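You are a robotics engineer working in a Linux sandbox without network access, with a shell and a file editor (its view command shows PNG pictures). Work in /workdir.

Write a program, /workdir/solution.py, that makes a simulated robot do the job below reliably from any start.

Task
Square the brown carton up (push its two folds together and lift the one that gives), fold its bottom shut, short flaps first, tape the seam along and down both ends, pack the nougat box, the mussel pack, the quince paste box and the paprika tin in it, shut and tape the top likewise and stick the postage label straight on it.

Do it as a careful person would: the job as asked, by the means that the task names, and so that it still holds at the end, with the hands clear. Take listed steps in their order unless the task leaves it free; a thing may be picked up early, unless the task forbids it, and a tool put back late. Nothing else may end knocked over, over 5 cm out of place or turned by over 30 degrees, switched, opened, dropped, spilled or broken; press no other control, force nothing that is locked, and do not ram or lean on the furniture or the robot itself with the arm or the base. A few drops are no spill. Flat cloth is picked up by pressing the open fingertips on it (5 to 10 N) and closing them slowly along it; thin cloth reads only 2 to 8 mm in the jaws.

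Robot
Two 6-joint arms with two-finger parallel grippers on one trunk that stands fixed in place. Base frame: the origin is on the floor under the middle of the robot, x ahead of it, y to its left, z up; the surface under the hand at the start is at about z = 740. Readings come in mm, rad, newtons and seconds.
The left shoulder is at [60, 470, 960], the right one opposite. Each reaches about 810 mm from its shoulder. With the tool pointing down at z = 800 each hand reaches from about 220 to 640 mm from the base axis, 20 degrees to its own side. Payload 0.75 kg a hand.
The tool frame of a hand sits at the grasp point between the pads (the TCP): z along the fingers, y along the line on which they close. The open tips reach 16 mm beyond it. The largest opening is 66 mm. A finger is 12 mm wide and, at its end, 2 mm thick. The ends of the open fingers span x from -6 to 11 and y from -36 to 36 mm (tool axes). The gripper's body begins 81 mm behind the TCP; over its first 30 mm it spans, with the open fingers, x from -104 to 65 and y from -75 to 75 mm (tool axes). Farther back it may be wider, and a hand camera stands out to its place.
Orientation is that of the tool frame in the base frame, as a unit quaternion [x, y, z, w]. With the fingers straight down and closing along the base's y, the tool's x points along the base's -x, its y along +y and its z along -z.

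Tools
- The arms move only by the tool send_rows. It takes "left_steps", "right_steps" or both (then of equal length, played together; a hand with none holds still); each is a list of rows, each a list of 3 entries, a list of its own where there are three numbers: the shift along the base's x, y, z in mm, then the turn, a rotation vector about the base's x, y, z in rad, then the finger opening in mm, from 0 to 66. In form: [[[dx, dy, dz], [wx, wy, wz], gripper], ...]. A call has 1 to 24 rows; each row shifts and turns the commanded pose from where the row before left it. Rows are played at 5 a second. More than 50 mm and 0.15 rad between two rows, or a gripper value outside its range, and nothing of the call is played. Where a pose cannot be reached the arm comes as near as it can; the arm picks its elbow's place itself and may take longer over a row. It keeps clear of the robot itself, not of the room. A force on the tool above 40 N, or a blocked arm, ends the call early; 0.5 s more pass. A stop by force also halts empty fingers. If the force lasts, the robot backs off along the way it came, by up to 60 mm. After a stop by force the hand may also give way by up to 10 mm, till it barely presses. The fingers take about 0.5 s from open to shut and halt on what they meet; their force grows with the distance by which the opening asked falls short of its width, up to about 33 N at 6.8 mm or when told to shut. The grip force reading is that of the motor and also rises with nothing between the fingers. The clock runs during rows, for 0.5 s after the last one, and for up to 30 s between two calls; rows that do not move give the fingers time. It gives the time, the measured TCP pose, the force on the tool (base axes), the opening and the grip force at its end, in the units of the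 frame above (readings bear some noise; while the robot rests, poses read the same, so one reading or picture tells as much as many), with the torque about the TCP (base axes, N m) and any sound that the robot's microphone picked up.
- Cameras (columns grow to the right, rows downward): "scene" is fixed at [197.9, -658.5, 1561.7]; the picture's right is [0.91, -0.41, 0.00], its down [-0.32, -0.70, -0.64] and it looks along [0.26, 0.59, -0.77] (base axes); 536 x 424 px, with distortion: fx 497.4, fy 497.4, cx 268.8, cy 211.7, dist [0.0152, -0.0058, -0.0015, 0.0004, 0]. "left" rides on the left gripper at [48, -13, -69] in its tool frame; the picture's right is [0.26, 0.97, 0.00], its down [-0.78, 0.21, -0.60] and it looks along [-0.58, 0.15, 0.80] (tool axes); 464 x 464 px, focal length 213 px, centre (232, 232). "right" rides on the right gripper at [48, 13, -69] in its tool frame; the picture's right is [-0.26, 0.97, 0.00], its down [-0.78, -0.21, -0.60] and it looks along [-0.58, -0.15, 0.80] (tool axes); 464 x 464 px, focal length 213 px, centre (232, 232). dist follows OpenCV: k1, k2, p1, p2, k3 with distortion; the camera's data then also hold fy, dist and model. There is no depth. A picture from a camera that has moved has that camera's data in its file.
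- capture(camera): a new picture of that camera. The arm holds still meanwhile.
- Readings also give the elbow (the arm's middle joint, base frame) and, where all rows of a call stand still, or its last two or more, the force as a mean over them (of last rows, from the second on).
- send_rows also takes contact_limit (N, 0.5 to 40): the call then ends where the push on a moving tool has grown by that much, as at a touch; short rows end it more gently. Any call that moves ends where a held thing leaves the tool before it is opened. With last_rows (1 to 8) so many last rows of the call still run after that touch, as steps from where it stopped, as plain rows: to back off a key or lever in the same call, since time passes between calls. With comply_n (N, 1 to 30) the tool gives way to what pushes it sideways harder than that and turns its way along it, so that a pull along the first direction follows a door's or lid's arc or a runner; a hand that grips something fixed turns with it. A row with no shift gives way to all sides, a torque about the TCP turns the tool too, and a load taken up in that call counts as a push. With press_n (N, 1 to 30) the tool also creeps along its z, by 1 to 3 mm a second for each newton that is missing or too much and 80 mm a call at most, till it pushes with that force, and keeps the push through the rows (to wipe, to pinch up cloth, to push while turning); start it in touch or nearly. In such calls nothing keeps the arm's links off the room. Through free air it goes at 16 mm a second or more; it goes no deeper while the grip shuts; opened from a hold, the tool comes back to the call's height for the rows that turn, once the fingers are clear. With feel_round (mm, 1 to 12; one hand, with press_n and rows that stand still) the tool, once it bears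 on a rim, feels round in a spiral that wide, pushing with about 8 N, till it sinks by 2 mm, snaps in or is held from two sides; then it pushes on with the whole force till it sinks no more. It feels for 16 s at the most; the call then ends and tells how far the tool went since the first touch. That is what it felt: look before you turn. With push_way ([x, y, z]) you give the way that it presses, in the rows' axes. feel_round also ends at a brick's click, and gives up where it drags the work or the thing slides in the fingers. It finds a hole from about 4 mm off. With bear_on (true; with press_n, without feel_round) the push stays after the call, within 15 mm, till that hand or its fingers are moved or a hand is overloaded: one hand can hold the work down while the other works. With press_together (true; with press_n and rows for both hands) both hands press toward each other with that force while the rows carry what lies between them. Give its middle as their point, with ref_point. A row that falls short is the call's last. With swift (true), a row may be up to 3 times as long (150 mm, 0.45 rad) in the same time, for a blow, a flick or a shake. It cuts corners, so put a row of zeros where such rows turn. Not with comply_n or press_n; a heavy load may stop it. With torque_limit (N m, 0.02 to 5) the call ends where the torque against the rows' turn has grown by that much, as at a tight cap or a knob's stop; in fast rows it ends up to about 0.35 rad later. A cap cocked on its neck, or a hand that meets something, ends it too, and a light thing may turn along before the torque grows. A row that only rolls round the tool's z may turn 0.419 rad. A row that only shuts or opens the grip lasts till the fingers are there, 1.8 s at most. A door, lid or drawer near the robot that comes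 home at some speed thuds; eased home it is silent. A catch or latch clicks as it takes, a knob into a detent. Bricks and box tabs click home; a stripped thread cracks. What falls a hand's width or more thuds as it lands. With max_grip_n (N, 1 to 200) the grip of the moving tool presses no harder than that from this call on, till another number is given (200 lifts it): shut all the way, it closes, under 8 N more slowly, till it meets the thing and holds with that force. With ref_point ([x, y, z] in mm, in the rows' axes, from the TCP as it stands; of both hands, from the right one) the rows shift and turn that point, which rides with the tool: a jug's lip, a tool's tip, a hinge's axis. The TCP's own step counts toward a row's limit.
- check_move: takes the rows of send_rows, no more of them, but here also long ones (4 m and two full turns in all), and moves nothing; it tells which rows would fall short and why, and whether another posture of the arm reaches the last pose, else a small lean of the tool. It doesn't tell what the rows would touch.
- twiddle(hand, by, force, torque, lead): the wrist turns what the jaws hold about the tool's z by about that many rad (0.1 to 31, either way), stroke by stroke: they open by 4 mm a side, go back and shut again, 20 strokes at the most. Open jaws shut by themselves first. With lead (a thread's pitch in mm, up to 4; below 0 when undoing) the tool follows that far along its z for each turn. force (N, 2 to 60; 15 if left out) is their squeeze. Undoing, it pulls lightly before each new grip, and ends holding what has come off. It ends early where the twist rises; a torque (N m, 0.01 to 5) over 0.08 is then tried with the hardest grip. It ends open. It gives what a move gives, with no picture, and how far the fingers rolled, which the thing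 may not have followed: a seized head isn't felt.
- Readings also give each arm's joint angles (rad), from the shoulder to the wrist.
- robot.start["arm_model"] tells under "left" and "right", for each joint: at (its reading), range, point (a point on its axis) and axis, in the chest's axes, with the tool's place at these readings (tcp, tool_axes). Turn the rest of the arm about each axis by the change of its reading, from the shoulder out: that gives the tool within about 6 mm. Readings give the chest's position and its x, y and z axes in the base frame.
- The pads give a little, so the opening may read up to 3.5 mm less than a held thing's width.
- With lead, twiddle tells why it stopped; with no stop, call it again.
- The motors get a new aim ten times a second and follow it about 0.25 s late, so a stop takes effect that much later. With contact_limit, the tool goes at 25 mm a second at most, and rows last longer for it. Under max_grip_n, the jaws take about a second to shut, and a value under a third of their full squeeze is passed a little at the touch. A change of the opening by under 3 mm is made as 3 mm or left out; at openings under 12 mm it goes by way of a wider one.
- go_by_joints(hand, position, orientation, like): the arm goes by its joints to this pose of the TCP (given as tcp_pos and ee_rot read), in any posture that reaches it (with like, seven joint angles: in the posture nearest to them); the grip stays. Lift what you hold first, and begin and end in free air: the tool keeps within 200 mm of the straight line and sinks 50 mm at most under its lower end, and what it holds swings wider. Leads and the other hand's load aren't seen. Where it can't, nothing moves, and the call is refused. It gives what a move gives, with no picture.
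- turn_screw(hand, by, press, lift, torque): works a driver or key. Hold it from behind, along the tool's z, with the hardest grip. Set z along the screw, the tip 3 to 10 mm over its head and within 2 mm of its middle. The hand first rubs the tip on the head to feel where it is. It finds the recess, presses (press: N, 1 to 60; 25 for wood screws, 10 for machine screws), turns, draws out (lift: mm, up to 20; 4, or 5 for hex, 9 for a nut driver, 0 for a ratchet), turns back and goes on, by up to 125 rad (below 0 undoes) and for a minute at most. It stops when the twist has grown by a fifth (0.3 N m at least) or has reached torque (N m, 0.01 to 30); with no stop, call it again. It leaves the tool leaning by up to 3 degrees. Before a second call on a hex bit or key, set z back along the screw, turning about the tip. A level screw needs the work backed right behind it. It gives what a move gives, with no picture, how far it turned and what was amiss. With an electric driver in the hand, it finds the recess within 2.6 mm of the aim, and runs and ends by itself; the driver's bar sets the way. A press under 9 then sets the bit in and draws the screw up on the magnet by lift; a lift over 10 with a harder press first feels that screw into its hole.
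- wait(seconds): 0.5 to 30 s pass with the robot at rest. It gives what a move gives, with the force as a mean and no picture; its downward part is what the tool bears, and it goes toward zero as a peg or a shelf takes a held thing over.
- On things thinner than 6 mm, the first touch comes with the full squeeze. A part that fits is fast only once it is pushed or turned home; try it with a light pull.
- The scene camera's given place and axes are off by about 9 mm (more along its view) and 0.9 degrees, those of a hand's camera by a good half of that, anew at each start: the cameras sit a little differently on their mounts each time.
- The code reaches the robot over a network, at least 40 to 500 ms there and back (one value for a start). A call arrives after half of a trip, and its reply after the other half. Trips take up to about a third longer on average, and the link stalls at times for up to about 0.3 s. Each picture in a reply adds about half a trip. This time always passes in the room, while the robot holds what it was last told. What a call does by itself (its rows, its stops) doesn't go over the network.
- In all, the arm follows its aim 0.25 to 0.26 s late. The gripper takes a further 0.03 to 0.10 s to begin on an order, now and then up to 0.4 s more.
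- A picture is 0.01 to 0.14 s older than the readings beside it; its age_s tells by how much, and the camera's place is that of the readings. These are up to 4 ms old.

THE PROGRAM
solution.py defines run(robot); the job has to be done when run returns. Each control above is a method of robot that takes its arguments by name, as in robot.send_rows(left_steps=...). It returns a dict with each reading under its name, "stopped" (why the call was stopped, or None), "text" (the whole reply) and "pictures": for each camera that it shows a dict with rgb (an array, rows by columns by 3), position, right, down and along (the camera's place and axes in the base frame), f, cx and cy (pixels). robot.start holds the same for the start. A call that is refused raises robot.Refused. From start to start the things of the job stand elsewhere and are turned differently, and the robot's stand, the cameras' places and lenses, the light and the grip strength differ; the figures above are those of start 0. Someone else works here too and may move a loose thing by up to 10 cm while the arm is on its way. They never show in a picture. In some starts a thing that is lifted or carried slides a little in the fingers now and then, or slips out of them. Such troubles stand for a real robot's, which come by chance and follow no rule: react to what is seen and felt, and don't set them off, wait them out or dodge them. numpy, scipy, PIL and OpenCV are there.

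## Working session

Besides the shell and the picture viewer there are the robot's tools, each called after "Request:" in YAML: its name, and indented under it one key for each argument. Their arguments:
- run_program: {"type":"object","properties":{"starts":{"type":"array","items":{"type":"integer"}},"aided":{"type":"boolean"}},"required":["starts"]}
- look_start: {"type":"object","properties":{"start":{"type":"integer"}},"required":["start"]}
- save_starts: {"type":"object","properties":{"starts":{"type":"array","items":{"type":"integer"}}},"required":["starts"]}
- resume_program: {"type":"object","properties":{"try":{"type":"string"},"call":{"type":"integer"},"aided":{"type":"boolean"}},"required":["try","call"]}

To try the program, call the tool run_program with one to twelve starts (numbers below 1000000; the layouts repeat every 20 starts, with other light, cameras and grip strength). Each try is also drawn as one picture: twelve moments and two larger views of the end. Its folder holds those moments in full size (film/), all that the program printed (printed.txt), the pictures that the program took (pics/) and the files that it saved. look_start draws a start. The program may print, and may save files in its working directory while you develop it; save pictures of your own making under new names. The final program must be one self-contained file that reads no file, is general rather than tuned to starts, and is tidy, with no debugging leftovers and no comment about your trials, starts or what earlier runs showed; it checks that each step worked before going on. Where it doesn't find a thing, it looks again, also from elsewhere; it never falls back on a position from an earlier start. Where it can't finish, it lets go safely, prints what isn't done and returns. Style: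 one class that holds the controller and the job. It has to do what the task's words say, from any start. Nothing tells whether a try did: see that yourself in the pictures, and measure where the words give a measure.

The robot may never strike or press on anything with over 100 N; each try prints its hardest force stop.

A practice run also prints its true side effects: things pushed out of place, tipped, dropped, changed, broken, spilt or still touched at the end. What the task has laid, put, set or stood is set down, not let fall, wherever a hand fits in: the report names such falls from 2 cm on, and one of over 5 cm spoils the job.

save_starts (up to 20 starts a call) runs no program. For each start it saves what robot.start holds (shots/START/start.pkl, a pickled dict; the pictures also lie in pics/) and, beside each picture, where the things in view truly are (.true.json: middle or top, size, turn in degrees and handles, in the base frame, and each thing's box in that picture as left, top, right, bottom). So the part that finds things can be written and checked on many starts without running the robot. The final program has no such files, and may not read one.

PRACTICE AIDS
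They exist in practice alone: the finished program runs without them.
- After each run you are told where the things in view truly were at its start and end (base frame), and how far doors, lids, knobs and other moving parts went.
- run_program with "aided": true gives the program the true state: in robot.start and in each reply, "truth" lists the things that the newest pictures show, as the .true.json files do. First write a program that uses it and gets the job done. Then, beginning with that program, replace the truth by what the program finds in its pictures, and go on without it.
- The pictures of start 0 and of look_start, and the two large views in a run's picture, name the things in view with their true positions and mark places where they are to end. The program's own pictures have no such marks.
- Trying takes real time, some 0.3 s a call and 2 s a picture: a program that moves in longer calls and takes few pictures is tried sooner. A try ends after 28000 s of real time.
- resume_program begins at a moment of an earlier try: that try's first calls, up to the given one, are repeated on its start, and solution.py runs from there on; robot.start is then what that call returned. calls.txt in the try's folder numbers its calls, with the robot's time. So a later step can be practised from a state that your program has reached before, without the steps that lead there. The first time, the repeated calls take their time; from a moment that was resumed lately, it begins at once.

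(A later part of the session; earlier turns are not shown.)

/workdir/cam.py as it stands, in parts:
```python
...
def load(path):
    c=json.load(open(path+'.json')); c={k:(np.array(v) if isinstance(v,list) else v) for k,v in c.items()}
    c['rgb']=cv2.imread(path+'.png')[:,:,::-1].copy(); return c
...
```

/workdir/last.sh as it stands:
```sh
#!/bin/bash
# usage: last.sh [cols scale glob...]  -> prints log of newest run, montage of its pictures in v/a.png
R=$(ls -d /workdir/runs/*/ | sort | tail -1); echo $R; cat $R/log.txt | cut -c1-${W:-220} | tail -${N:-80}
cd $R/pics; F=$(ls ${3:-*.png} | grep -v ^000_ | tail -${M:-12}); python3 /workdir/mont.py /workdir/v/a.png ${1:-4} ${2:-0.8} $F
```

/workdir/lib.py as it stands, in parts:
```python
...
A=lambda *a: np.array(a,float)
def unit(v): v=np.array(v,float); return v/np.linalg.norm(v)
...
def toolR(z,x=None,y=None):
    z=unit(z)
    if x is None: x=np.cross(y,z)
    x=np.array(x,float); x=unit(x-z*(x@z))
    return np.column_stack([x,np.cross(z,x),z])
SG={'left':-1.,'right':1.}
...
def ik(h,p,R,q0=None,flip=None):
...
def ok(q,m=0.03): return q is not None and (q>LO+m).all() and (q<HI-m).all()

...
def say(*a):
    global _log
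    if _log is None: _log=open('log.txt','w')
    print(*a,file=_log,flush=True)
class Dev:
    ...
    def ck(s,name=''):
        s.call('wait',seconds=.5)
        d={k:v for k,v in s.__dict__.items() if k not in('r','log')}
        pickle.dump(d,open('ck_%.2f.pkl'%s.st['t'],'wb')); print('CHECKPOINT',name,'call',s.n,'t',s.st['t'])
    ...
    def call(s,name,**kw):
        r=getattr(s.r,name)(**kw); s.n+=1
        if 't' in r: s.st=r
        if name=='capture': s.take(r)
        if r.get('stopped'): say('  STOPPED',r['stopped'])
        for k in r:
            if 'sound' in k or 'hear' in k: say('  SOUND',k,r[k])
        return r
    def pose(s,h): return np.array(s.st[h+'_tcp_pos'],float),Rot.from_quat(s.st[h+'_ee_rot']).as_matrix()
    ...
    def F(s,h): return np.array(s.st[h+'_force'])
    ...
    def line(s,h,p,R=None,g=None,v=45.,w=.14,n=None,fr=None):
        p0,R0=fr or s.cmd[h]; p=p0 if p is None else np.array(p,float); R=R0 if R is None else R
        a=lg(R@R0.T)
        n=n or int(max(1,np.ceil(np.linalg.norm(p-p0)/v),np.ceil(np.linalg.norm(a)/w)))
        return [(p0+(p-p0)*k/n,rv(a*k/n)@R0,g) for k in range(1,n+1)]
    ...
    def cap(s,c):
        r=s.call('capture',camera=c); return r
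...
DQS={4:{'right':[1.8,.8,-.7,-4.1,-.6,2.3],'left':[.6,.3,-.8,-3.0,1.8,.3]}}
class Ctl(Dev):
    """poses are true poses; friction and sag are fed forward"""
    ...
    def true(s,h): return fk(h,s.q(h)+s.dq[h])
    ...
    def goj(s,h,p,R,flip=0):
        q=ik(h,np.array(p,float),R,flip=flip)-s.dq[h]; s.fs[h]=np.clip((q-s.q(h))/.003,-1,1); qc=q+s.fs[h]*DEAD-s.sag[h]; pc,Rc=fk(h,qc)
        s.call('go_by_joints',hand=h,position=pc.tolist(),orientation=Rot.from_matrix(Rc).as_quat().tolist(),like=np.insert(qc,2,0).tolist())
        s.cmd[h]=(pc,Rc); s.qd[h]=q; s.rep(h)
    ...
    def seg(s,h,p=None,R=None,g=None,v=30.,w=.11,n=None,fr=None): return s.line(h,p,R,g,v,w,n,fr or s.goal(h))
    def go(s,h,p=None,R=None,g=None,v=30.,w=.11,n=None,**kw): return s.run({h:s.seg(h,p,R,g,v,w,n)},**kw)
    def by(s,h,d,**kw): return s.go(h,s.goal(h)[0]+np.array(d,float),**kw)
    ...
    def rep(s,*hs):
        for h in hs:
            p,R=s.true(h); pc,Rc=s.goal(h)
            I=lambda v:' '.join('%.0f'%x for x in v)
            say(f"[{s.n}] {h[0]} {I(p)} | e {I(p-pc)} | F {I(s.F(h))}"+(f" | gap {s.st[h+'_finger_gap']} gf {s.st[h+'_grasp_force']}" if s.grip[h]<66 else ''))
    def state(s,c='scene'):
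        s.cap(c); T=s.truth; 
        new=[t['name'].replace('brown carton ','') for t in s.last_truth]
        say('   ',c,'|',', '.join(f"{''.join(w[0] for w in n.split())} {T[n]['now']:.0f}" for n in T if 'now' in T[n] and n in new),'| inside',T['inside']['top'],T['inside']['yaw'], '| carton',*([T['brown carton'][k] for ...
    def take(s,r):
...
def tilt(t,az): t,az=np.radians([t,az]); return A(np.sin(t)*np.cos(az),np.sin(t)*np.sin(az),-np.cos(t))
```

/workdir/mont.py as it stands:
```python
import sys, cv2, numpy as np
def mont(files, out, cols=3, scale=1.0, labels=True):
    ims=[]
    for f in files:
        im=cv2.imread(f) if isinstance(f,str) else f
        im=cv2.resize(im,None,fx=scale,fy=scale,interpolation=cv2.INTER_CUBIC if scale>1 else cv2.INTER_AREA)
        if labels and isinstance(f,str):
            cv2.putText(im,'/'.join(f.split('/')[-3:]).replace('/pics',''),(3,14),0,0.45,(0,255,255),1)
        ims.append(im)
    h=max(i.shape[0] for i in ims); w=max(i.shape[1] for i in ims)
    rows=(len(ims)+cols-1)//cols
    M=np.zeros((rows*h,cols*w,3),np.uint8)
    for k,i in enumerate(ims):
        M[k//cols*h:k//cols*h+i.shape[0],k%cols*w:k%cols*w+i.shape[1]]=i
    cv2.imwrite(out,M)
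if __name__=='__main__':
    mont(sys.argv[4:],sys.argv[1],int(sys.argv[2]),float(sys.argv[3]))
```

```bash
cd /workdir && M=12 ./last.sh 4 0.8
```

```text
/workdir/runs/012_start6/
[78] l 431 89 795 | e -3 2 -8 | F 11 -11 -5
[79] r 436 -397 758 | e 2 2 3 | F -8 -0 14
[80] r 439 -324 758 | e 5 -11 3 | F -8 -15 17
[81] r 435 -323 757 | e 1 2 3 | F 9 4 -3
    scene | lbf 0, lw 2, ltf 0, bbf 0, bw 178, btf 0 | inside [394.0, -56.0, 816.0] -90.0 | carton [437.0, -57.0, 742.0] -90.0 0
[83] l 436 76 802 | e -1 2 -0 | F -10 8 2
[84] l 438 75 766 | e 1 0 11 | F -13 12 20
    scene | lbf 0, fbf 0, lw 2, ltf 0, bbf 0, ftf 0, bw 178, btf 0 | inside [394.0, -56.0, 816.0] -90.0 | carton [437.0, -57.0, 742.0] -90.0 0
[87] l 446 65 765 | e 9 5 10 | F -10 15 18
[87] r 438 -322 757 | e 1 -3 3 | F -12 -6 8
[88] l 446 62 764 | e 9 5 9 | F -9 15 16
[88] r 440 -321 757 | e 3 -5 3 | F -9 -9 11
[89] l 447 59 764 | e 10 5 9 | F -9 16 17
[89] r 441 -320 758 | e 4 -7 3 | F -10 -11 15
[90] l 448 58 764 | e 11 7 9 | F -9 15 16
[90] r 440 -319 757 | e 3 -9 3 | F -12 -16 17
[91] l 448 55 764 | e 11 7 9 | F -8 16 15
[91] r 442 -315 758 | e 5 -8 3 | F -8 -12 15
[92] l 448 53 763 | e 11 8 8 | F -10 16 16
[92] r 441 -311 758 | e 4 -7 3 | F -11 -12 15
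[93] l 449 49 763 | e 12 8 9 | F -6 14 13
[93] r 442 -307 758 | e 5 -6 3 | F -9 -11 12
[94] l 449 47 763 | e 12 8 8 | F -7 16 13
[94] r 442 -307 758 | e 5 -9 3 | F -8 -12 14
[95] l 449 43 763 | e 12 7 8 | F -7 16 12
[95] r 442 -306 757 | e 5 -11 3 | F -13 -15 16
[96] l 449 40 763 | e 12 7 8 | F -8 17 13
[96] r 443 -304 758 | e 6 -13 3 | F -11 -16 15
[97] l 448 37 763 | e 11 7 8 | F -8 17 12
[97] r 443 -303 758 | e 6 -14 3 | F -10 -17 16
[98] l 448 33 763 | e 11 6 8 | F -8 16 13
[98] r 444 -302 758 | e 7 -16 3 | F -10 -20 15
[99] l 448 30 763 | e 11 6 8 | F -8 16 11
[99] r 445 -301 758 | e 8 -18 3 | F -11 -22 17
    scene | lbf 0, fbf 0, lw 2, ltf 0, bbf 0, ftf 0, bw 178, btf 0 | inside [396.0, -38.0, 816.0] -89.0 | carton [438.0, -38.0, 742.0] -89.0 0
[103] r 441 -297 758 | e 4 -15 -7 | F 0 -12 -9
[103] l 448 29 764 | e 11 5 9 | F -10 16 13
    scene | lbf 0, fbf 0, lw 2, ltf 0, bbf 0, ftf 0, bw 178, btf 0 | inside [394.0, -34.0, 816.0] -90.0 | carton
[105] r 440 -295 765 | e 3 -14 -9 | F 3 -12 -11
[105] l 448 29 765 | e 11 5 10 | F -7 16 18
    scene | lbf 0, fbf 0, lw 2, ltf 0, bbf 0, ftf 0, bw 178, btf 0 | inside [394.0, -32.0, 819.0] -90.0 | carton
[107] r 439 -295 775 | e 2 -15 -10 | F 4 -13 -11
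[107] l 447 29 766 | e 10 5 11 | F -7 16 19
    scene | lbf 0, fbf 0, lw 2, ltf 0, bbf 0, ftf 0, bw 178, btf 0 | inside [394.0, -29.0, 822.0] -90.0 | carton
[109] r 439 -293 785 | e 2 -15 -10 | F 1 -13 -10
[109] l 448 30 767 | e 11 6 12 | F -6 17 20
    scene | lbf 0, fbf 0, lw 2, ltf 0, bbf 0, ftf 0, bw 178, btf 0 | inside [394.0, -27.0, 824.0] -90.0 | carton
[111] r 439 -293 795 | e 2 -16 -10 | F 1 -12 -11
[111] l 448 29 768 | e 11 5 14 | F -7 17 23
    scene | lbf 0, fbf 0, lw 2, ltf 0, bbf 0, ftf 0, bw 178, btf 0 | inside [394.0, -25.0, 827.0] -90.0 | carton
[113] r 439 -293 805 | e 2 -16 -10 | F 2 -12 -11
[113] l 448 29 769 | e 11 5 14 | F -6 17 24
    scene | lbf 0, fbf 0, lw 2, ltf 0, bbf 0, ftf 0, bw 178, btf 0 | inside [395.0, -23.0, 830.0] -90.0 | carton
```

```bash
cd /workdir && cat > solution.py <<'EOF'
import sys; sys.path.insert(0,'/workdir')
from lib import *
def look(h,eye,at,up):
    """tool pose whose camera stands at eye and looks at at"""
    s=SG[h]; along=unit([-.58,-.15*s,.8]); down=unit([-.78,-.21*s,-.6]); Rc=toolR(along,y=down)
    Rw=toolR(np.array(at,float)-eye,y=-np.array(up,float)); R=Rw@Rc.T
    return np.array(eye,float)-R@A(48,13*s,-69),R
def run(robot):
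    d=Ctl(robot,DQS[6]); out=[]
    d.go('left',A(400,250,1050))
    p,R=look('left',A(400,60,1010),A(400,-200,1010),[0,0,1]); 
    for up in ([0,0,1],[0,0,-1],[1,0,0],[-1,0,0]):
        p,R=look('left',A(400,60,1010),A(400,-200,1010),up)
        qs=[ik('left',p,R,flip=f) for f in (0,1)]; say(up,qs)
    done=False
    for up in ([0,0,-1],[0,0,1],[1,0,0],[-1,0,0]):
        p,R=look('left',A(400,60,1010),A(400,-200,1010),up)
        for f in (0,1):
            if not done and ok(ik('left',p,R,flip=f),.1): d.goj('left',p,R,f); done=True
    for az in (180,135,90,45,0,-90):
        d.go('right',A(400,-200,930),toolR([0,0,-1],tilt(90,az)))
        if az==-90: d.go('right',None,None,0,n=4)
        r=d.cap('left'); out.append((r['pictures']['left']['rgb'],d.true('left'),d.true('right'),d.pose('left'),{k:v for k,v in r['pictures']['left'].items() if k!='rgb'}))
    pickle.dump(out,open('hand.pkl','wb'))
EOF
```

```text
(no output)
```

Request:
run_program:
  starts: [6]

```text
start 6: the program ran to its end; ended at 16 s after 15 calls; force stops 0; side effects: none; picture: runs/013_start6/film.png
truly, at the start (base frame, mm): brown carton middle [431.0, -128.0, 742.0], turned -90.0 degrees; nougat box middle [572.0, 200.0, 759.0], turned 87.0 degrees; brown carton inside top [388.0, -128.0, 816.0], turned -90.0 degrees; mussel pack middle [486.0, 193.0, 762.0], turned 82.0 degrees; quince paste box middle [398.0, 326.0, 766.0], turned 81.0 degrees; paprika tin middle [518.0, 315.0, 781.0], turned 91.0 degrees; postage label middle [372.0, 203.0, 823.0], turned 85.0 degrees; label feeder middle [346.0, 206.0, 785.0], turned 85.0 degrees; brown carton left bottom flap middle [349.0, -95.0, 748.0], turned to 0.0 degrees (shut 90.0, open 0.0); brown carton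 front bottom flap middle [345.0, -128.0, 742.0], turned to 0.0 degrees (shut 90.0, open 0.0); brown carton left wall middle [431.0, -95.0, 748.0], turned to 2.0 degrees (shut 90.0, open 0.0); parcel board middle [451.0, 246.0, 744.0], turned 85.0 degrees; brown carton left top flap middle [512.0, -95.0, 748.0], turned to 0.0 degrees (shut 90.0, open 0.0); brown carton back bottom flap middle [346.0, -273.0, 751.0], turned to 0.0 degrees (shut 90.0, open 0.0); brown carton front top flap middle [516.0, -128.0, 742.0], turned to 0.0 degrees (shut 90.0, open 0.0); brown carton back wall middle [431.0, -273.0, 751.0], turned to 178.0 degrees (shut 90.0, open 0.0)
truly, at the end (base frame, mm): nougat box middle [572.0, 200.0, 759.0], turned 87.0 degrees; brown carton inside top [388.0, -128.0, 816.0], turned -90.0 degrees; mussel pack middle [486.0, 193.0, 762.0], turned 82.0 degrees; quince paste box middle [398.0, 326.0, 766.0], turned 81.0 degrees; paprika tin middle [518.0, 315.0, 781.0], turned 91.0 degrees; postage label middle [372.0, 203.0, 823.0], turned 85.0 degrees; brown carton back wall middle [431.0, -273.0, 751.0], turned to 178.0 degrees (shut 90.0, open 0.0); brown carton back bottom flap middle [346.0, -273.0, 751.0], turned to 0.0 degrees (shut 90.0, open 0.0); brown carton front bottom flap middle [345.0, -128.0, 742.0], turned to 0.0 degrees (shut 90.0, open 0.0); brown carton left wall middle [431.0, -95.0, 748.0], turned to 2.0 degrees (shut 90.0, open 0.0); brown carton left bottom flap middle [349.0, -95.0, 748.0], turned to 0.0 degrees (shut 90.0, open 0.0); brown carton back top flap middle [516.0, -273.0, 751.0], turned to 0.0 degrees (shut 90.0, open 0.0); brown carton front top flap middle [516.0, -128.0, 742.0], turned to 0.0 degrees (shut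 90.0, open 0.0); brown carton left top flap middle [512.0, -95.0, 748.0], turned to 0.0 degrees (shut 90.0, open 0.0); label feeder middle [346.0, 206.0, 785.0], turned 85.0 degrees; red tape gun middle [459.0, -477.0, 777.0], turned 0.0 degrees
truly, parts that move: brown carton left bottom flap turns from 90 (shut) to 0 (open) degrees: 0 at the start, 0 to 0 on the way, 0 at the end; brown carton front bottom flap turns from 90 (shut) to 0 (open) degrees: 0 at the start, 0 to 0 on the way, 0 at the end; brown carton left wall turns from 90 (shut) to 0 (open) degrees: 2 at the start, 2 to 2 on the way, 2 at the end; brown carton left top flap turns from 90 (shut) to 0 (open) degrees: 0 at the start, 0 to 0 on the way, 0 at the end; brown carton back bottom flap turns from 90 (shut) to 0 (open) degrees: 0 at the start, 0 to 0 on the way, 0 at the end; brown carton front top flap turns from 90 (shut) to 0 (open) degrees: 0 at the start, 0 to 0 on the way, 0 at the end; brown carton back wall turns from 90 (shut) to 0 (open) degrees: 178 at the start, 178 to 178 on the way, 178 at the end; brown carton back top flap turns from 90 (shut) to 0 (open) degrees: 0 at the start, 0 to 0 on the way, 0 at the end
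```

```bash
cd /workdir && cat > an4.py <<'EOF'
from lib import *
from mont import mont
import glob
o=pickle.load(open(sorted(glob.glob('runs/*/hand.pkl'))[-1],'rb')); ims=[]
for rgb,(pl,Rl),(pr,Rr),(p0,R0),c in o:
    M=Rl@R0.T; C=pl+M@(np.array(c['position'])-p0); Rc=M@np.column_stack([c['right'],c['down'],c['along']])
    # orthographic resampling in the plane through the tool axis that faces the camera
    n=unit((C-pr)*[1,1,0]); k=np.argmax(np.abs(Rr[:,:2].T@n)); e=np.cross(Rr[:,2],n); 
    a,b=np.meshgrid(np.arange(-150,150,.5),np.arange(-290,40,.5)); P=pr+a[...,None]*e+b[...,None]*Rr[:,2]
    X=(P-C)@Rc; im=cv2.remap(rgb[...,::-1].copy(),(c['cx']+c['f']*X[...,0]/X[...,2]).astype('f'),(c['cy']+c['f']*X[...,1]/X[...,2]).astype('f'),1)
    im=(255*(im/255.)**.55).astype('u1')
    for v in range(-150,150,50): cv2.line(im,(2*(v+150),0),(2*(v+150),660),(0,200,0),1); cv2.putText(im,str(v),(2*(v+150),655),0,.45,(0,0,255))
    for v in range(-250,40,50): cv2.line(im,(0,2*(v+290)),(600,2*(v+290)),(0,200,0),1); cv2.putText(im,str(v),(0,2*(v+290)),0,.45,(0,0,255))
    cv2.putText(im,'right=%s toward cam=%s'%((Rr.T@e).round(1),(Rr.T@n).round(1)),(5,15),0,.5,(0,0,255)); ims.append(im)
mont(ims,'v/a.png',3,.9)
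EOF
python3 an4.py; tail -12 runs/013_start6/log.txt
```

```text
[0, 0, -1] [array([ 0.78,  0.46,  1.36,  0.91,  0.8 , -1.53]), array([ 0.78,  0.46,  1.36, -2.23, -0.8 ,  1.61])]
[1, 0, 0] [array([ 0.99,  0.42,  1.87, -3.05,  0.73,  1.25]), array([ 0.99,  0.42,  1.87,  0.09, -0.73, -1.9 ])]
[-1, 0, 0] [array([ 0.63,  0.94,  0.89,  1.56,  1.58, -0.52]), array([ 0.63,  0.94,  0.89, -1.58, -1.58,  2.62])]
[2] l 401 -24 1006 | e 1 1 -3 | F -8 11 -0
[3] r 400 -201 935 | e -0 -1 5 | F 8 6 2
[5] r 400 -203 933 | e -0 -3 3 | F 4 4 -1
[7] r 400 -203 937 | e -0 -3 7 | F -4 -5 -3
[9] r 401 -203 942 | e 1 -3 12 | F -9 -6 -1
  LIMIT right [ 0.67  0.33  1.56 -0.01  1.28  3.14]
[11] r 400 -203 941 | e 0 -3 11 | F -4 -4 -0
[13] r 401 -203 941 | e 1 -3 11 | F -3 -2 1
[14] r 402 -205 941 | e 2 -5 11 | F -3 -1 0 | gap 0.0 gf 25.4
```

View /workdir/v/a.png

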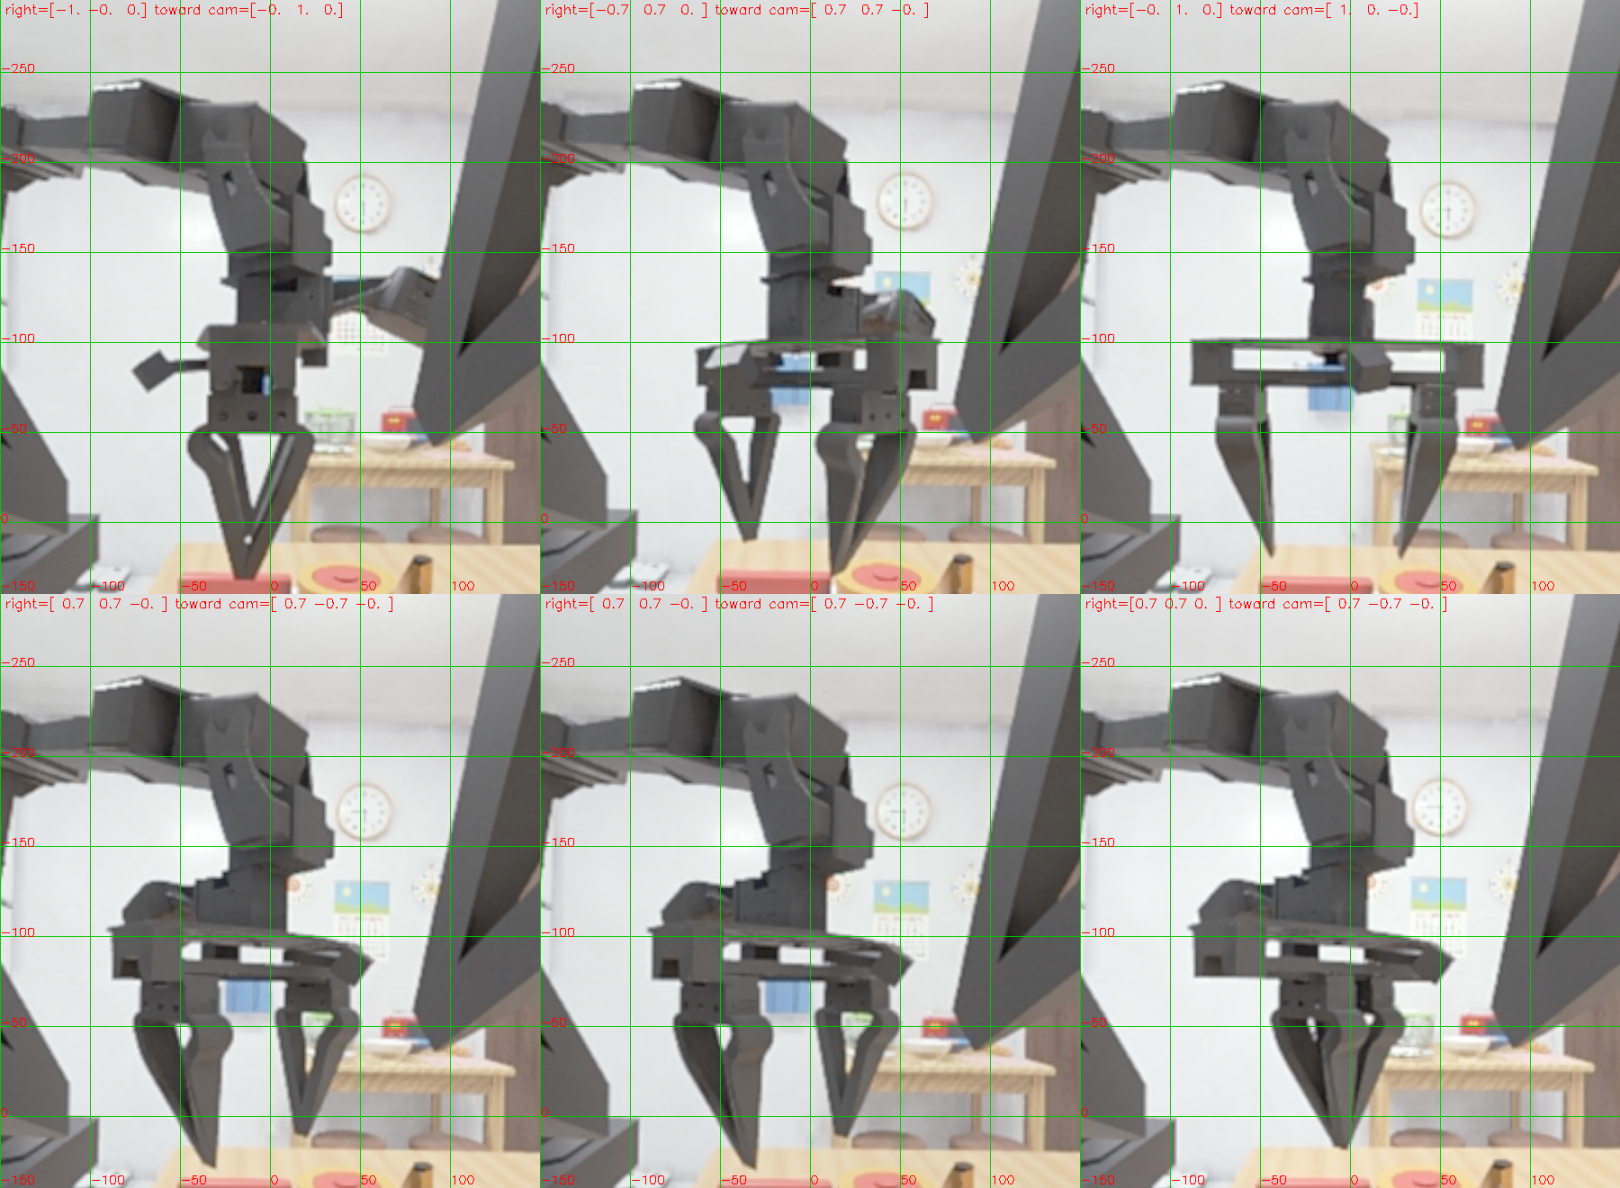

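```bash
cd /workdir
cat > solution.py <<'EOF'
import sys; sys.path.insert(0,'/workdir')
from lib import *
def run(robot):
    d=Ctl(robot,DQS[6])
    def side(t,az):
        R=toolR(tilt(t,az),-tilt(90,az)); return R,A(-6,0,16)
    RL,tl=side(19,-90); RR,tr=side(19,90)
    d.by('left',[0,0,120]); d.by('right',[0,-3,120])
    c=d.truth['brown carton']['centre']; yA=c[1]+105; yC=c[1]-250; x=c[0]
    d.goj('left',A(x,yA+14,860)-RL@tl,RL); d.goj('right',A(x,yC-14,860)-RR@tr,RR)
    d.run({'left':d.seg('left',A(x,yA+14,760)-RL@tl),'right':d.seg('right',A(x,yC-14,760)-RR@tr)})
    d.run({'left':d.seg('left',A(x,yA+14,743)-RL@tl,v=6),'right':d.seg('right',A(x,yC-14,743)-RR@tr,v=6)})
    d.state(); d.ck('ready')
    for k in range(1,14):
        r=d.run({'left':d.seg('left',A(x,yA+2-3*k,743)-RL@tl,n=2),'right':d.seg('right',A(x,yC-2+3*k,744)-RR@tr,n=2)})
        if r['stopped'] or d.F('left')[1]>24: break
    d.state(); d.cap('right'); d.cap('left')
    for k in range(6):
        d.by('right',[0,1,10],n=4); d.rep('left'); d.state()
    d.cap('right'); d.cap('left')
EOF
```

```text
(no output)
```

Request:
resume_program:
  try: "runs/012_start6"
  call: 86
  aided: true

```text
start 6: the program ran to its end; ended at 108 s after 32 calls; force stops 0; side effects: carton is still touched; carton right is still touched; carton left is still touched; picture: runs/014_start6/film.png
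truly, at the start (base frame, mm): brown carton middle [431.0, -128.0, 742.0], turned -90.0 degrees; nougat box middle [572.0, 200.0, 759.0], turned 87.0 degrees; brown carton inside top [388.0, -128.0, 816.0], turned -90.0 degrees; mussel pack middle [486.0, 193.0, 762.0], turned 82.0 degrees; quince paste box middle [398.0, 326.0, 766.0], turned 81.0 degrees; paprika tin middle [518.0, 315.0, 781.0], turned 91.0 degrees; postage label middle [372.0, 203.0, 823.0], turned 85.0 degrees; label feeder middle [346.0, 206.0, 785.0], turned 85.0 degrees; brown carton left bottom flap middle [349.0, -95.0, 748.0], turned to 0.0 degrees (shut 90.0, open 0.0); brown carton front bottom flap middle [345.0, -128.0, 742.0], turned to 0.0 degrees (shut 90.0, open 0.0); brown carton left wall middle [431.0, -95.0, 748.0], turned to 2.0 degrees (shut 90.0, open 0.0); parcel board middle [451.0, 246.0, 744.0], turned 85.0 degrees; brown carton left top flap middle [512.0, -95.0, 748.0], turned to 0.0 degrees (shut 90.0, open 0.0); brown carton back bottom flap middle [346.0, -273.0, 751.0], turned to 0.0 degrees (shut 90.0, open 0.0); brown carton front top flap middle [516.0, -128.0, 742.0], turned to 0.0 degrees (shut 90.0, open 0.0); brown carton back wall middle [431.0, -273.0, 751.0], turned to 178.0 degrees (shut 90.0, open 0.0)
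truly, at the end (base frame, mm): brown carton middle [438.0, -59.0, 758.0], turned -90.0 degrees; nougat box middle [572.0, 200.0, 759.0], turned 87.0 degrees; brown carton inside top [396.0, -48.0, 831.0], turned -90.0 degrees; mussel pack middle [486.0, 192.0, 762.0], turned 82.0 degrees; quince paste box middle [398.0, 326.0, 766.0], turned 81.0 degrees; paprika tin middle [518.0, 315.0, 781.0], turned 91.0 degrees; postage label middle [372.0, 203.0, 823.0], turned 85.0 degrees; brown carton left wall middle [438.0, -26.0, 759.0], turned to 2.0 degrees (shut 90.0, open 0.0); brown carton right wall middle [437.0, -234.0, 788.0], turned to 2.0 degrees (shut 90.0, open 0.0); brown carton left top flap middle [519.0, -26.0, 759.0], turned to 0.1 degrees (shut 90.0, open 0.0); brown carton right top flap middle [518.0, -235.0, 788.0], turned to 0.2 degrees (shut 90.0, open 0.0); brown carton back wall middle [437.0, -201.0, 789.0], turned to 178.0 degrees (shut 90.0, open 0.0); brown carton left bottom flap middle [357.0, -26.0, 759.0], turned to 0.1 degrees (shut 90.0, open 0.0); brown carton right bottom flap middle [356.0, -234.0, 788.0], turned to 0.2 degrees (shut 90.0, open 0.0); brown carton front top flap middle [523.0, -60.0, 758.0], turned to 0.0 degrees (shut 90.0, open 0.0); brown carton back top flap middle [522.0, -201.0, 789.0], turned to 0.2 degrees (shut 90.0, open 0.0)
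truly, parts that move: brown carton left bottom flap turns from 90 (shut) to 0 (open) degrees: 0 at the start, 0 to 0.1 on the way, 0.1 at the end; brown carton front bottom flap turns from 90 (shut) to 0 (open) degrees: 0 at the start, 0 to 0 on the way, 0 at the end; brown carton left wall turns from 90 (shut) to 0 (open) degrees: 2 at the start, 2 to 2 on the way, 2 at the end; brown carton left top flap turns from 90 (shut) to 0 (open) degrees: 0 at the start, 0 to 0.1 on the way, 0.1 at the end; brown carton back bottom flap turns from 90 (shut) to 0 (open) degrees: 0 at the start, 0 to 0.2 on the way, 0.2 at the end; brown carton front top flap turns from 90 (shut) to 0 (open) degrees: 0 at the start, 0 to 0 on the way, 0 at the end; brown carton back wall turns from 90 (shut) to 0 (open) degrees: 178 at the start, 178 to 178 on the way, 178 at the end; brown carton right wall turns from 90 (shut) to 0 (open) degrees: 2 at the start, 2 to 2 on the way, 2 at the end
loaded /workdir/runs/012_start6/ck_78.50.pkl
CHECKPOINT ready call 94 t 91.5
```

```bash
cd /workdir && M=12 ./last.sh 4 0.8
```

```text
/workdir/runs/014_start6/
[87] l 436 76 863 | e -1 2 -11 | F -1 -1 -6
[88] r 434 -328 874 | e -0 -0 -1 | F -2 0 -7
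[89] l 436 71 868 | e -1 -1 -5 | F 4 -3 -3
[90] r 437 -332 872 | e -0 0 -1 | F -10 -2 1
[91] l 436 73 772 | e -1 -0 -1 | F 3 -1 4
[91] r 436 -334 771 | e -1 -2 -2 | F 2 1 4
[92] l 435 73 756 | e -2 -0 -0 | F -9 9 9
[92] r 436 -334 759 | e -1 -2 3 | F -10 -4 17
    scene | lbf 0, fbf 0, lw 2, ltf 0, bw 178, rw 2, rtf 0, rbf 0 | inside [394.0, -56.0, 816.0] -90.0 | carton [437.0, -57.0, 742.0] -90.0 0
[95] l 440 62 756 | e 3 4 0 | F -10 13 6
[95] r 441 -330 760 | e 4 -14 3 | F -11 -18 20
[96] l 440 58 756 | e 3 3 -0 | F -10 12 7
[96] r 442 -323 760 | e 5 -9 2 | F -9 -14 16
[97] l 440 55 756 | e 3 3 -0 | F -10 14 9
[97] r 442 -320 759 | e 5 -9 2 | F -8 -12 14
[98] l 439 51 757 | e 2 2 1 | F -10 12 7
[98] r 443 -317 760 | e 6 -9 3 | F -7 -13 15
[99] l 440 51 756 | e 3 5 0 | F -13 17 10
[99] r 442 -316 759 | e 5 -11 2 | F -9 -14 13
[100] l 440 51 756 | e 3 9 0 | F -15 22 9
[100] r 443 -316 760 | e 6 -14 3 | F -13 -17 16
[101] l 442 51 756 | e 5 11 0 | F -18 26 13
[101] r 444 -316 760 | e 7 -17 3 | F -15 -22 17
    scene | lbf 0, lw 2, ltf 0, ftf 0, bw 178, btf 0, rw 2, rtf 0, rbf 0 | inside [396.0, -60.0, 816.0] -90.0 | carton [438.0, -60.0, 742.0] -90.0 0
[105] r 442 -316 760 | e 5 -18 -7 | F 0 -15 -8
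[105] l 442 51 757 | e 5 11 1 | F -16 24 14
    scene | lbf 0, lw 2, ltf 0, ftf 0, bw 178, btf 0, rw 2, rtf 0, rbf 0 | inside [395.0, -60.0, 816.0] -90.0 | carton [438.0, -60.0, 742.0] -90.0 0
[107] r 441 -315 770 | e 4 -18 -7 | F 0 -16 -8
[107] l 442 51 757 | e 5 11 1 | F -13 23 14
    scene | lbf 0, lw 2, ltf 0, ftf 0, bw 178, btf 0, rw 2, rtf 0, rbf 0 | inside [396.0, -57.0, 819.0] -90.0 | carton [438.0, -60.0, 745.0] -90.0 2
[109] r 441 -315 780 | e 4 -19 -7 | F 1 -17 -8
[109] l 442 51 756 | e 5 11 -1 | F -15 22 15
    scene | lbf 0, lw 2, ltf 0, ftf 0, bw 178, btf 0, rw 2, rtf 0, rbf 0 | inside [396.0, -55.0, 822.0] -90.0 | carton [438.0, -60.0, 748.0] -90.0 3
[111] r 441 -314 789 | e 4 -19 -8 | F 2 -17 -7
[111] l 442 51 756 | e 5 11 -0 | F -13 22 14
    scene | lbf 0, lw 2, ltf 0, ftf 0, bw 178, btf 0, rw 2, rtf 0, rbf 0 | inside [396.0, -53.0, 825.0] -90.0 | carton [438.0, -60.0, 751.0] -90.0 5
[113] r 443 -313 801 | e 6 -19 -6 | F -2 -18 -7
[113] l 442 51 756 | e 5 11 -0 | F -12 22 14
    scene | lbf 0, lw 2, ltf 0, ftf 0, bw 178, btf 0, rw 2, rtf 0, rbf 0 | inside [396.0, -50.0, 828.0] -90.0 | carton [438.0, -60.0, 754.0] -90.0 7
[115] r 442 -311 812 | e 5 -18 -6 | F -0 -16 -6
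[115] l 442 51 756 | e 5 11 -0 | F -12 22 15
    scene | lbf 0, lw 2, ltf 0, ftf 0, bw 178, btf 0, rw 2, rtf 0, rbf 0 | inside [396.0, -48.0, 831.0] -90.0 | carton [438.0, -59.0, 758.0] -90.0 9
```

```bash
cd /workdir && python3 - <<'EOF'
s=open('lib.py').read()
s=s.replace("{T[n]['now']:.0f}","{T[n]['now']:.1f}")
open('lib.py','w').write(s)
EOF
cat > solution.py <<'EOF'
import sys; sys.path.insert(0,'/workdir')
from lib import *
def run(robot):
    d=Ctl(robot,DQS[6])
    def side(t,az):
        R=toolR(tilt(t,az),-tilt(90,az)); return R,A(-6,0,16)
    def at(h,p,t,n=4):
        R,o=side(t,-90 if h=='left' else 90); return d.seg(h,A(*p)-R@o,R,n=n)
    c=d.truth['brown carton']['centre']; yA=c[1]+105; yC=c[1]-250; x=c[0]
    d.run({'left':at('left',(x,yA+10,743),40,6),'right':at('right',(x,yC-10,744),5,6)})
    d.run({'left':at('left',(x,yA-16,743),40,8),'right':at('right',(x,yC+16,744),5,8)}); d.state()
    d.run({'right':at('right',(x,yC+16,775),5,8)}); d.state(); d.ck('plank')
    for k in range(1,8):
        r=d.run({'left':at('left',(x,yA-16-2*k,744),40,2),'right':at('right',(x,yC+16+5*k,775+4*k),5,2)}); d.state()
        if r['stopped']: break
    d.cap('right'); d.cap('left')
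EOF
```

```text
(no output)
```

Request:
resume_program:
  try: "runs/014_start6"
  call: 94
  aided: true

```text
start 6: the program ran to its end; ended at 101 s after 12 calls; force stops 1, the hardest at 40 N; side effects: none; picture: runs/015_start6/film.png
truly, at the start (base frame, mm): brown carton middle [431.0, -128.0, 742.0], turned -90.0 degrees; nougat box middle [572.0, 200.0, 759.0], turned 87.0 degrees; brown carton inside top [388.0, -128.0, 816.0], turned -90.0 degrees; mussel pack middle [486.0, 193.0, 762.0], turned 82.0 degrees; quince paste box middle [398.0, 326.0, 766.0], turned 81.0 degrees; paprika tin middle [518.0, 315.0, 781.0], turned 91.0 degrees; postage label middle [372.0, 203.0, 823.0], turned 85.0 degrees; label feeder middle [346.0, 206.0, 785.0], turned 85.0 degrees; brown carton left bottom flap middle [349.0, -95.0, 748.0], turned to 0.0 degrees (shut 90.0, open 0.0); brown carton front bottom flap middle [345.0, -128.0, 742.0], turned to 0.0 degrees (shut 90.0, open 0.0); brown carton left wall middle [431.0, -95.0, 748.0], turned to 2.0 degrees (shut 90.0, open 0.0); parcel board middle [451.0, 246.0, 744.0], turned 85.0 degrees; brown carton left top flap middle [512.0, -95.0, 748.0], turned to 0.0 degrees (shut 90.0, open 0.0); brown carton back bottom flap middle [346.0, -273.0, 751.0], turned to 0.0 degrees (shut 90.0, open 0.0); brown carton front top flap middle [516.0, -128.0, 742.0], turned to 0.0 degrees (shut 90.0, open 0.0); brown carton back wall middle [431.0, -273.0, 751.0], turned to 178.0 degrees (shut 90.0, open 0.0)
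truly, at the end (base frame, mm): brown carton middle [441.0, -60.0, 742.0], turned -90.0 degrees; nougat box middle [572.0, 200.0, 759.0], turned 87.0 degrees; brown carton inside top [399.0, -60.0, 816.0], turned -90.0 degrees; mussel pack middle [486.0, 192.0, 762.0], turned 82.0 degrees; quince paste box middle [398.0, 326.0, 766.0], turned 81.0 degrees; paprika tin middle [518.0, 315.0, 781.0], turned 91.0 degrees; postage label middle [372.0, 203.0, 823.0], turned 85.0 degrees; brown carton left wall middle [441.0, -28.0, 748.0], turned to 2.0 degrees (shut 90.0, open 0.0); brown carton right wall middle [440.0, -238.0, 744.0], turned to 2.0 degrees (shut 90.0, open 0.0); brown carton left top flap middle [522.0, -28.0, 748.0], turned to 0.2 degrees (shut 90.0, open 0.0); brown carton back wall middle [440.0, -205.0, 751.0], turned to 178.0 degrees (shut 90.0, open 0.0); brown carton right top flap middle [521.0, -238.0, 744.0], turned to -0.0 degrees (shut 90.0, open 0.0); brown carton left bottom flap middle [360.0, -27.0, 748.0], turned to 0.2 degrees (shut 90.0, open 0.0); brown carton right bottom flap middle [358.0, -237.0, 744.0], turned to -0.0 degrees (shut 90.0, open 0.0); brown carton back top flap middle [525.0, -206.0, 750.0], turned to 0.4 degrees (shut 90.0, open 0.0); brown carton front top flap middle [526.0, -61.0, 742.0], turned to 0.1 degrees (shut 90.0, open 0.0)
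truly, parts that move: brown carton left bottom flap turns from 90 (shut) to 0 (open) degrees: 0 at the start, 0 to 0.2 on the way, 0.2 at the end; brown carton front bottom flap turns from 90 (shut) to 0 (open) degrees: 0 at the start, 0 to 0 on the way, 0 at the end; brown carton left wall turns from 90 (shut) to 0 (open) degrees: 2 at the start, 2 to 2 on the way, 2 at the end; brown carton left top flap turns from 90 (shut) to 0 (open) degrees: 0 at the start, 0 to 0.2 on the way, 0.2 at the end; brown carton back bottom flap turns from 90 (shut) to 0 (open) degrees: 0 at the start, 0 to 0.4 on the way, 0.4 at the end; brown carton front top flap turns from 90 (shut) to 0 (open) degrees: 0 at the start, 0 to 0.1 on the way, 0.1 at the end; brown carton back wall turns from 90 (shut) to 0 (open) degrees: 178 at the start, 178 to 178 on the way, 178 at the end; brown carton right bottom flap turns from 90 (shut) to 0 (open) degrees: 0.2 at the start, 0 to 0.2 on the way, -0 at the end
loaded /workdir/runs/014_start6/ck_91.50.pkl
CHECKPOINT plank call 100 t 99.0
```

```bash
cd /workdir && M=4 ./last.sh 4 0.9
```

```text
/workdir/runs/015_start6/
[95] l 440 67 766 | e 3 -6 15 | F 0 -2 22
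[95] r 437 -325 759 | e 0 -0 -0 | F -9 -4 2
[96] l 445 56 758 | e 8 9 6 | F -17 27 20
[96] r 441 -313 759 | e 4 -15 -0 | F -11 -18 7
    scene | lbf 0.1, lw 2.0, ltf 0.1, bbf 0.2, ftf 0.0, bw 178.0, btf 0.2, rtf 0.2, rbf 0.2 | inside [397.0, -58.0, 816.0] -90.0 | carton [440.0, -58.0, 742.0] -90.0 0
[98] r 439 -313 784 | e 2 -14 -6 | F -1 -12 -5
    scene | lbf 0.1, lw 2.0, ltf 0.1, bbf 0.2, ftf 0.0, bw 178.0, btf 0.2, rtf 0.2, rbf 0.2 | inside [398.0, -53.0, 824.0] -91.0 | carton [440.0, -59.0, 750.0] -91.0 4
[101] l 446 55 758 | e 9 10 5 | F -15 26 22
[101] r 440 -313 789 | e 3 -19 -6 | F -0 -15 -6
    scene | lbf 0.1, lw 2.0, ltf 0.1, bbf 0.2, ftf 0.0, bw 178.0, btf 0.2, rtf 0.2, rbf 0.2 | inside [398.0, -52.0, 825.0] -91.0 | carton [440.0, -59.0, 751.0] -91.0 5
  STOPPED stopped in row 2 (left hand): the force on the tool passed its limit at 40 N (the readings are from after the stop); the commanded pose is now the measured one
[103] l 446 54 757 | e 9 12 5 | F 2 -1 -1
[103] r 442 -312 792 | e 5 -24 -6 | F 3 1 2
    scene | lbf 0.2, lw 2.0, ltf 0.2, bbf 0.4, ftf 0.1, bw 178.0, btf 0.4, rtf -0.0, rbf -0.0 | inside [399.0, -60.0, 816.0] -90.0 | carton [441.0, -60.0, 742.0] -90.0 0
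```

```bash
cd /workdir && cat > solution.py <<'EOF'
import sys; sys.path.insert(0,'/workdir')
from lib import *
def run(robot):
    d=Ctl(robot,DQS[6])
    def side(t,az):
        R=toolR(tilt(t,az),-tilt(90,az)); return R,A(-6,0,16)
    def at(h,p,t,n=4):
        R,o=side(t,-90 if h=='left' else 90); return d.seg(h,A(*p)-R@o,R,n=n)
    c=d.truth['brown carton']['centre']; yA=c[1]+105; yC=c[1]-250; x=c[0]
    d.run({'left':at('left',(x,yA+10,744),25,4),'right':at('right',(x,yC-10,744),15,4)})
    d.run({'left':at('left',(x,yA-8,744),25,4)})
    d.run({'right':at('right',(x,yC+22,744),15,8)}); d.rep('left')
    d.run({'right':at('right',(x,yC+22,768),15,6)}); d.state(); d.ck('plank')
    for k in range(1,12):
        r=d.run({'right':at('right',(x,yC+22+6*k,768+2*k),15,3)}); d.rep('left'); d.state()
        if r['stopped']: break
    d.cap('right'); d.cap('left')
EOF
```

```text
(no output)
```

Request:
resume_program:
  try: "runs/014_start6"
  call: 94
  aided: true

```text
start 6: the program ran to its end; ended at 110 s after 24 calls; force stops 1, the hardest at 40 N; side effects: carton is still touched; carton right is still touched; carton left is still touched; picture: runs/016_start6/film.png
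truly, at the start (base frame, mm): brown carton middle [431.0, -128.0, 742.0], turned -90.0 degrees; nougat box middle [572.0, 200.0, 759.0], turned 87.0 degrees; brown carton inside top [388.0, -128.0, 816.0], turned -90.0 degrees; mussel pack middle [486.0, 193.0, 762.0], turned 82.0 degrees; quince paste box middle [398.0, 326.0, 766.0], turned 81.0 degrees; paprika tin middle [518.0, 315.0, 781.0], turned 91.0 degrees; postage label middle [372.0, 203.0, 823.0], turned 85.0 degrees; label feeder middle [346.0, 206.0, 785.0], turned 85.0 degrees; brown carton left bottom flap middle [349.0, -95.0, 748.0], turned to 0.0 degrees (shut 90.0, open 0.0); brown carton front bottom flap middle [345.0, -128.0, 742.0], turned to 0.0 degrees (shut 90.0, open 0.0); brown carton left wall middle [431.0, -95.0, 748.0], turned to 2.0 degrees (shut 90.0, open 0.0); parcel board middle [451.0, 246.0, 744.0], turned 85.0 degrees; brown carton left top flap middle [512.0, -95.0, 748.0], turned to 0.0 degrees (shut 90.0, open 0.0); brown carton back bottom flap middle [346.0, -273.0, 751.0], turned to 0.0 degrees (shut 90.0, open 0.0); brown carton front top flap middle [516.0, -128.0, 742.0], turned to 0.0 degrees (shut 90.0, open 0.0); brown carton back wall middle [431.0, -273.0, 751.0], turned to 178.0 degrees (shut 90.0, open 0.0)
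truly, at the end (base frame, mm): brown carton middle [443.0, -50.0, 749.0], turned -89.0 degrees; nougat box middle [572.0, 200.0, 759.0], turned 87.0 degrees; brown carton inside top [401.0, -47.0, 823.0], turned -89.0 degrees; mussel pack middle [486.0, 192.0, 762.0], turned 82.0 degrees; quince paste box middle [398.0, 326.0, 766.0], turned 81.0 degrees; paprika tin middle [518.0, 315.0, 781.0], turned 91.0 degrees; postage label middle [372.0, 203.0, 823.0], turned 85.0 degrees; brown carton left wall middle [443.0, -17.0, 758.0], turned to 5.4 degrees (shut 90.0, open 0.0); brown carton right wall middle [447.0, -227.0, 766.0], turned to 5.4 degrees (shut 90.0, open 0.0); brown carton left top flap middle [524.0, -15.0, 758.0], turned to -0.3 degrees (shut 90.0, open 0.0); brown carton right top flap middle [528.0, -225.0, 766.0], turned to 0.3 degrees (shut 90.0, open 0.0); brown carton back wall middle [446.0, -193.0, 775.0], turned to 174.6 degrees (shut 90.0, open 0.0); brown carton left bottom flap middle [362.0, -18.0, 758.0], turned to 0.1 degrees (shut 90.0, open 0.0); brown carton right bottom flap middle [365.0, -228.0, 766.0], turned to 0.2 degrees (shut 90.0, open 0.0); brown carton back top flap middle [531.0, -192.0, 775.0], turned to 0.1 degrees (shut 90.0, open 0.0); brown carton front top flap middle [528.0, -49.0, 749.0], turned to 0.8 degrees (shut 90.0, open 0.0)
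truly, parts that move: brown carton left bottom flap turns from 90 (shut) to 0 (open) degrees: 0 at the start, 0 to 0.1 on the way, 0.1 at the end; brown carton front bottom flap turns from 90 (shut) to 0 (open) degrees: 0 at the start, 0 to 0 on the way, 0 at the end; brown carton left wall turns from 90 (shut) to 0 (open) degrees: 2 at the start, 2 to 14.2 on the way, 5.4 at the end; brown carton left top flap turns from 90 (shut) to 0 (open) degrees: 0 at the start, -0.3 to 0.1 on the way, -0.3 at the end; brown carton back bottom flap turns from 90 (shut) to 0 (open) degrees: 0 at the start, 0 to 0.2 on the way, 0.2 at the end; brown carton front top flap turns from 90 (shut) to 0 (open) degrees: 0 at the start, 0 to 0.8 on the way, 0.8 at the end; brown carton back wall turns from 90 (shut) to 0 (open) degrees: 178 at the start, 165.8 to 178 on the way, 174.6 at the end; brown carton right wall turns from 90 (shut) to 0 (open) degrees: 2 at the start, 2 to 14.2 on the way, 5.4 at the end
loaded /workdir/runs/014_start6/ck_91.50.pkl
CHECKPOINT plank call 100 t 99.4
```

```bash
cd /workdir && W=150 M=4 ./last.sh 4 0.9
```

```text
/workdir/runs/016_start6/
[95] l 438 72 757 | e 1 2 1 | F 7 -4 4
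[95] r 439 -328 760 | e 2 -1 2 | F -3 -2 -2
[96] l 440 55 757 | e 3 3 1 | F -11 13 7
[97] r 443 -312 759 | e 6 -17 1 | F -14 -20 16
[97] l 440 55 757 | e 3 3 1 | F -8 13 9
[98] r 440 -310 776 | e 3 -15 -6 | F -1 -12 -8
    scene | lbf 0.1, fbf 0.0, lw 2.0, ltf -0.3, bbf 0.2, ftf 0.8, bw 178.0, btf 0.1, rw 2.0 | inside [397.0, -52.0, 822.0] -90.0 | carton [437.0, -55.
[101] r 441 -310 777 | e 4 -21 -6 | F -0 -19 -6
[101] l 442 57 757 | e 5 5 1 | F -7 13 11
    scene | lbf 0.1, fbf 0.0, lw 2.0, ltf -0.3, bbf 0.2, ftf 0.8, bw 178.0, btf 0.1, rw 2.0 | inside [397.0, -52.0, 823.0] -90.0 | carton [438.0, -55.
[103] r 443 -308 779 | e 6 -25 -7 | F -2 -24 -6
[103] l 442 58 757 | e 5 6 1 | F -6 14 12
    scene | lbf 0.1, fbf 0.0, lw 2.0, ltf -0.3, bbf 0.2, ftf 0.8, bw 178.0, btf 0.1, rw 2.0 | inside [397.0, -51.0, 823.0] -90.0 | carton [438.0, -55.
[105] r 445 -308 781 | e 8 -31 -7 | F -2 -27 -6
[105] l 443 59 757 | e 6 6 1 | F -5 16 15
    scene | lbf 0.1, fbf 0.0, lw 2.3, ltf -0.3, bbf 0.2, ftf 0.8, bw 177.7, btf 0.1, rw 2.3 | inside [398.0, -49.0, 823.0] -90.0 | carton [439.0, -53.
[107] r 446 -305 783 | e 9 -34 -7 | F -2 -28 -4
[107] l 443 59 757 | e 6 7 1 | F -4 15 14
    scene | lbf 0.1, fbf 0.0, lw 11.6, ltf -0.3, bbf 0.2, ftf 0.8, bw 168.4, btf 0.1, rw 11.6 | inside [397.0, -54.0, 817.0] -90.0 | carton [439.0, -5
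[109] r 446 -305 784 | e 9 -40 -8 | F -3 -33 -1
[109] l 443 60 757 | e 6 7 1 | F -4 15 15
    scene | lbf 0.1, fbf 0.0, lw 12.2, ltf -0.3, bbf 0.2, ftf 0.8, bw 167.7, btf 0.1, rw 12.2 | inside [398.0, -53.0, 817.0] -90.0 | carton [440.0, -5
[111] r 448 -304 785 | e 11 -45 -9 | F -5 -35 -0
[111] l 444 60 757 | e 7 8 1 | F -4 16 14
    scene | lbf 0.1, fbf 0.0, lw 13.0, ltf -0.3, bbf 0.2, ftf 0.8, bw 167.0, btf 0.1, rw 13.0 | inside [399.0, -53.0, 817.0] -89.0 | carton [441.0, -5
[113] r 451 -302 789 | e 14 -49 -7 | F -8 -39 2
[113] l 445 61 757 | e 8 9 1 | F -7 16 16
    scene | lbf 0.1, fbf 0.0, lw 14.2, ltf -0.3, bbf 0.2, ftf 0.8, bw 165.8, btf 0.1, rw 14.2 | inside [400.0, -52.0, 817.0] -89.0 | carton [442.0, -5
  STOPPED stopped in row 2 (right hand): the force on the tool passed its limit at 40 N (the readings are from after the stop); the commanded pose is 
[115] r 452 -303 789 | e 15 -56 -9 | F 2 -1 0
[115] l 445 62 757 | e 0 0 0 | F 2 0 3
    scene | lbf 0.1, fbf 0.0, lw 5.4, ltf -0.3, bbf 0.2, ftf 0.8, bw 174.6, btf 0.1, rw 5.4 | inside [401.0, -47.0, 823.0] -89.0 | carton [443.0, -50.
```

```bash
cd /workdir
cat > solution.py <<'EOF'
import sys; sys.path.insert(0,'/workdir')
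from lib import *
def run(robot):
    d=Ctl(robot,DQS[6])
    def side(t,az):
        R=toolR(tilt(t,az),-tilt(90,az)); return R,A(-6,0,16)
    def at(h,p,t,n=4):
        R,o=side(t,-90 if h=='left' else 90); return d.seg(h,A(*p)-R@o,R,n=n)
    x=437; yA=48; yC=-307; yB=yC+145+6
    d.run({'right':at('right',(x,yC+46,776),15,10)}); d.state()
    def arc(th,push): th=np.radians(th); return (x,yB-145*np.cos(th)+push,744+145*np.sin(th)-6)
    for th,push,t in ((20,25,25),(30,15,30),(45,10,35),(60,8,42)):
        d.run({'right':at('right',arc(th,push),15,5),'left':at('left',(x,yA-6,744+(t-25)*.2),t,5)}); d.state()
    d.ck('sixty')
    d.run({'right':at('right',arc(60,-40),15,8)}); d.state()
    d.run({'right':at('right',arc(45,-10),15,3)})
    for th,push in ((60,5),(75,5),(90,5)):
        d.run({'right':at('right',A(*arc(th,push))-[0,0,10],15,5)}); d.state()
    d.cap('left')
    d.run({'right':at('right',arc(90,-60),15,8)}); d.state(); d.call('wait',seconds=5); d.state()
EOF
```

```text
(no output)
```

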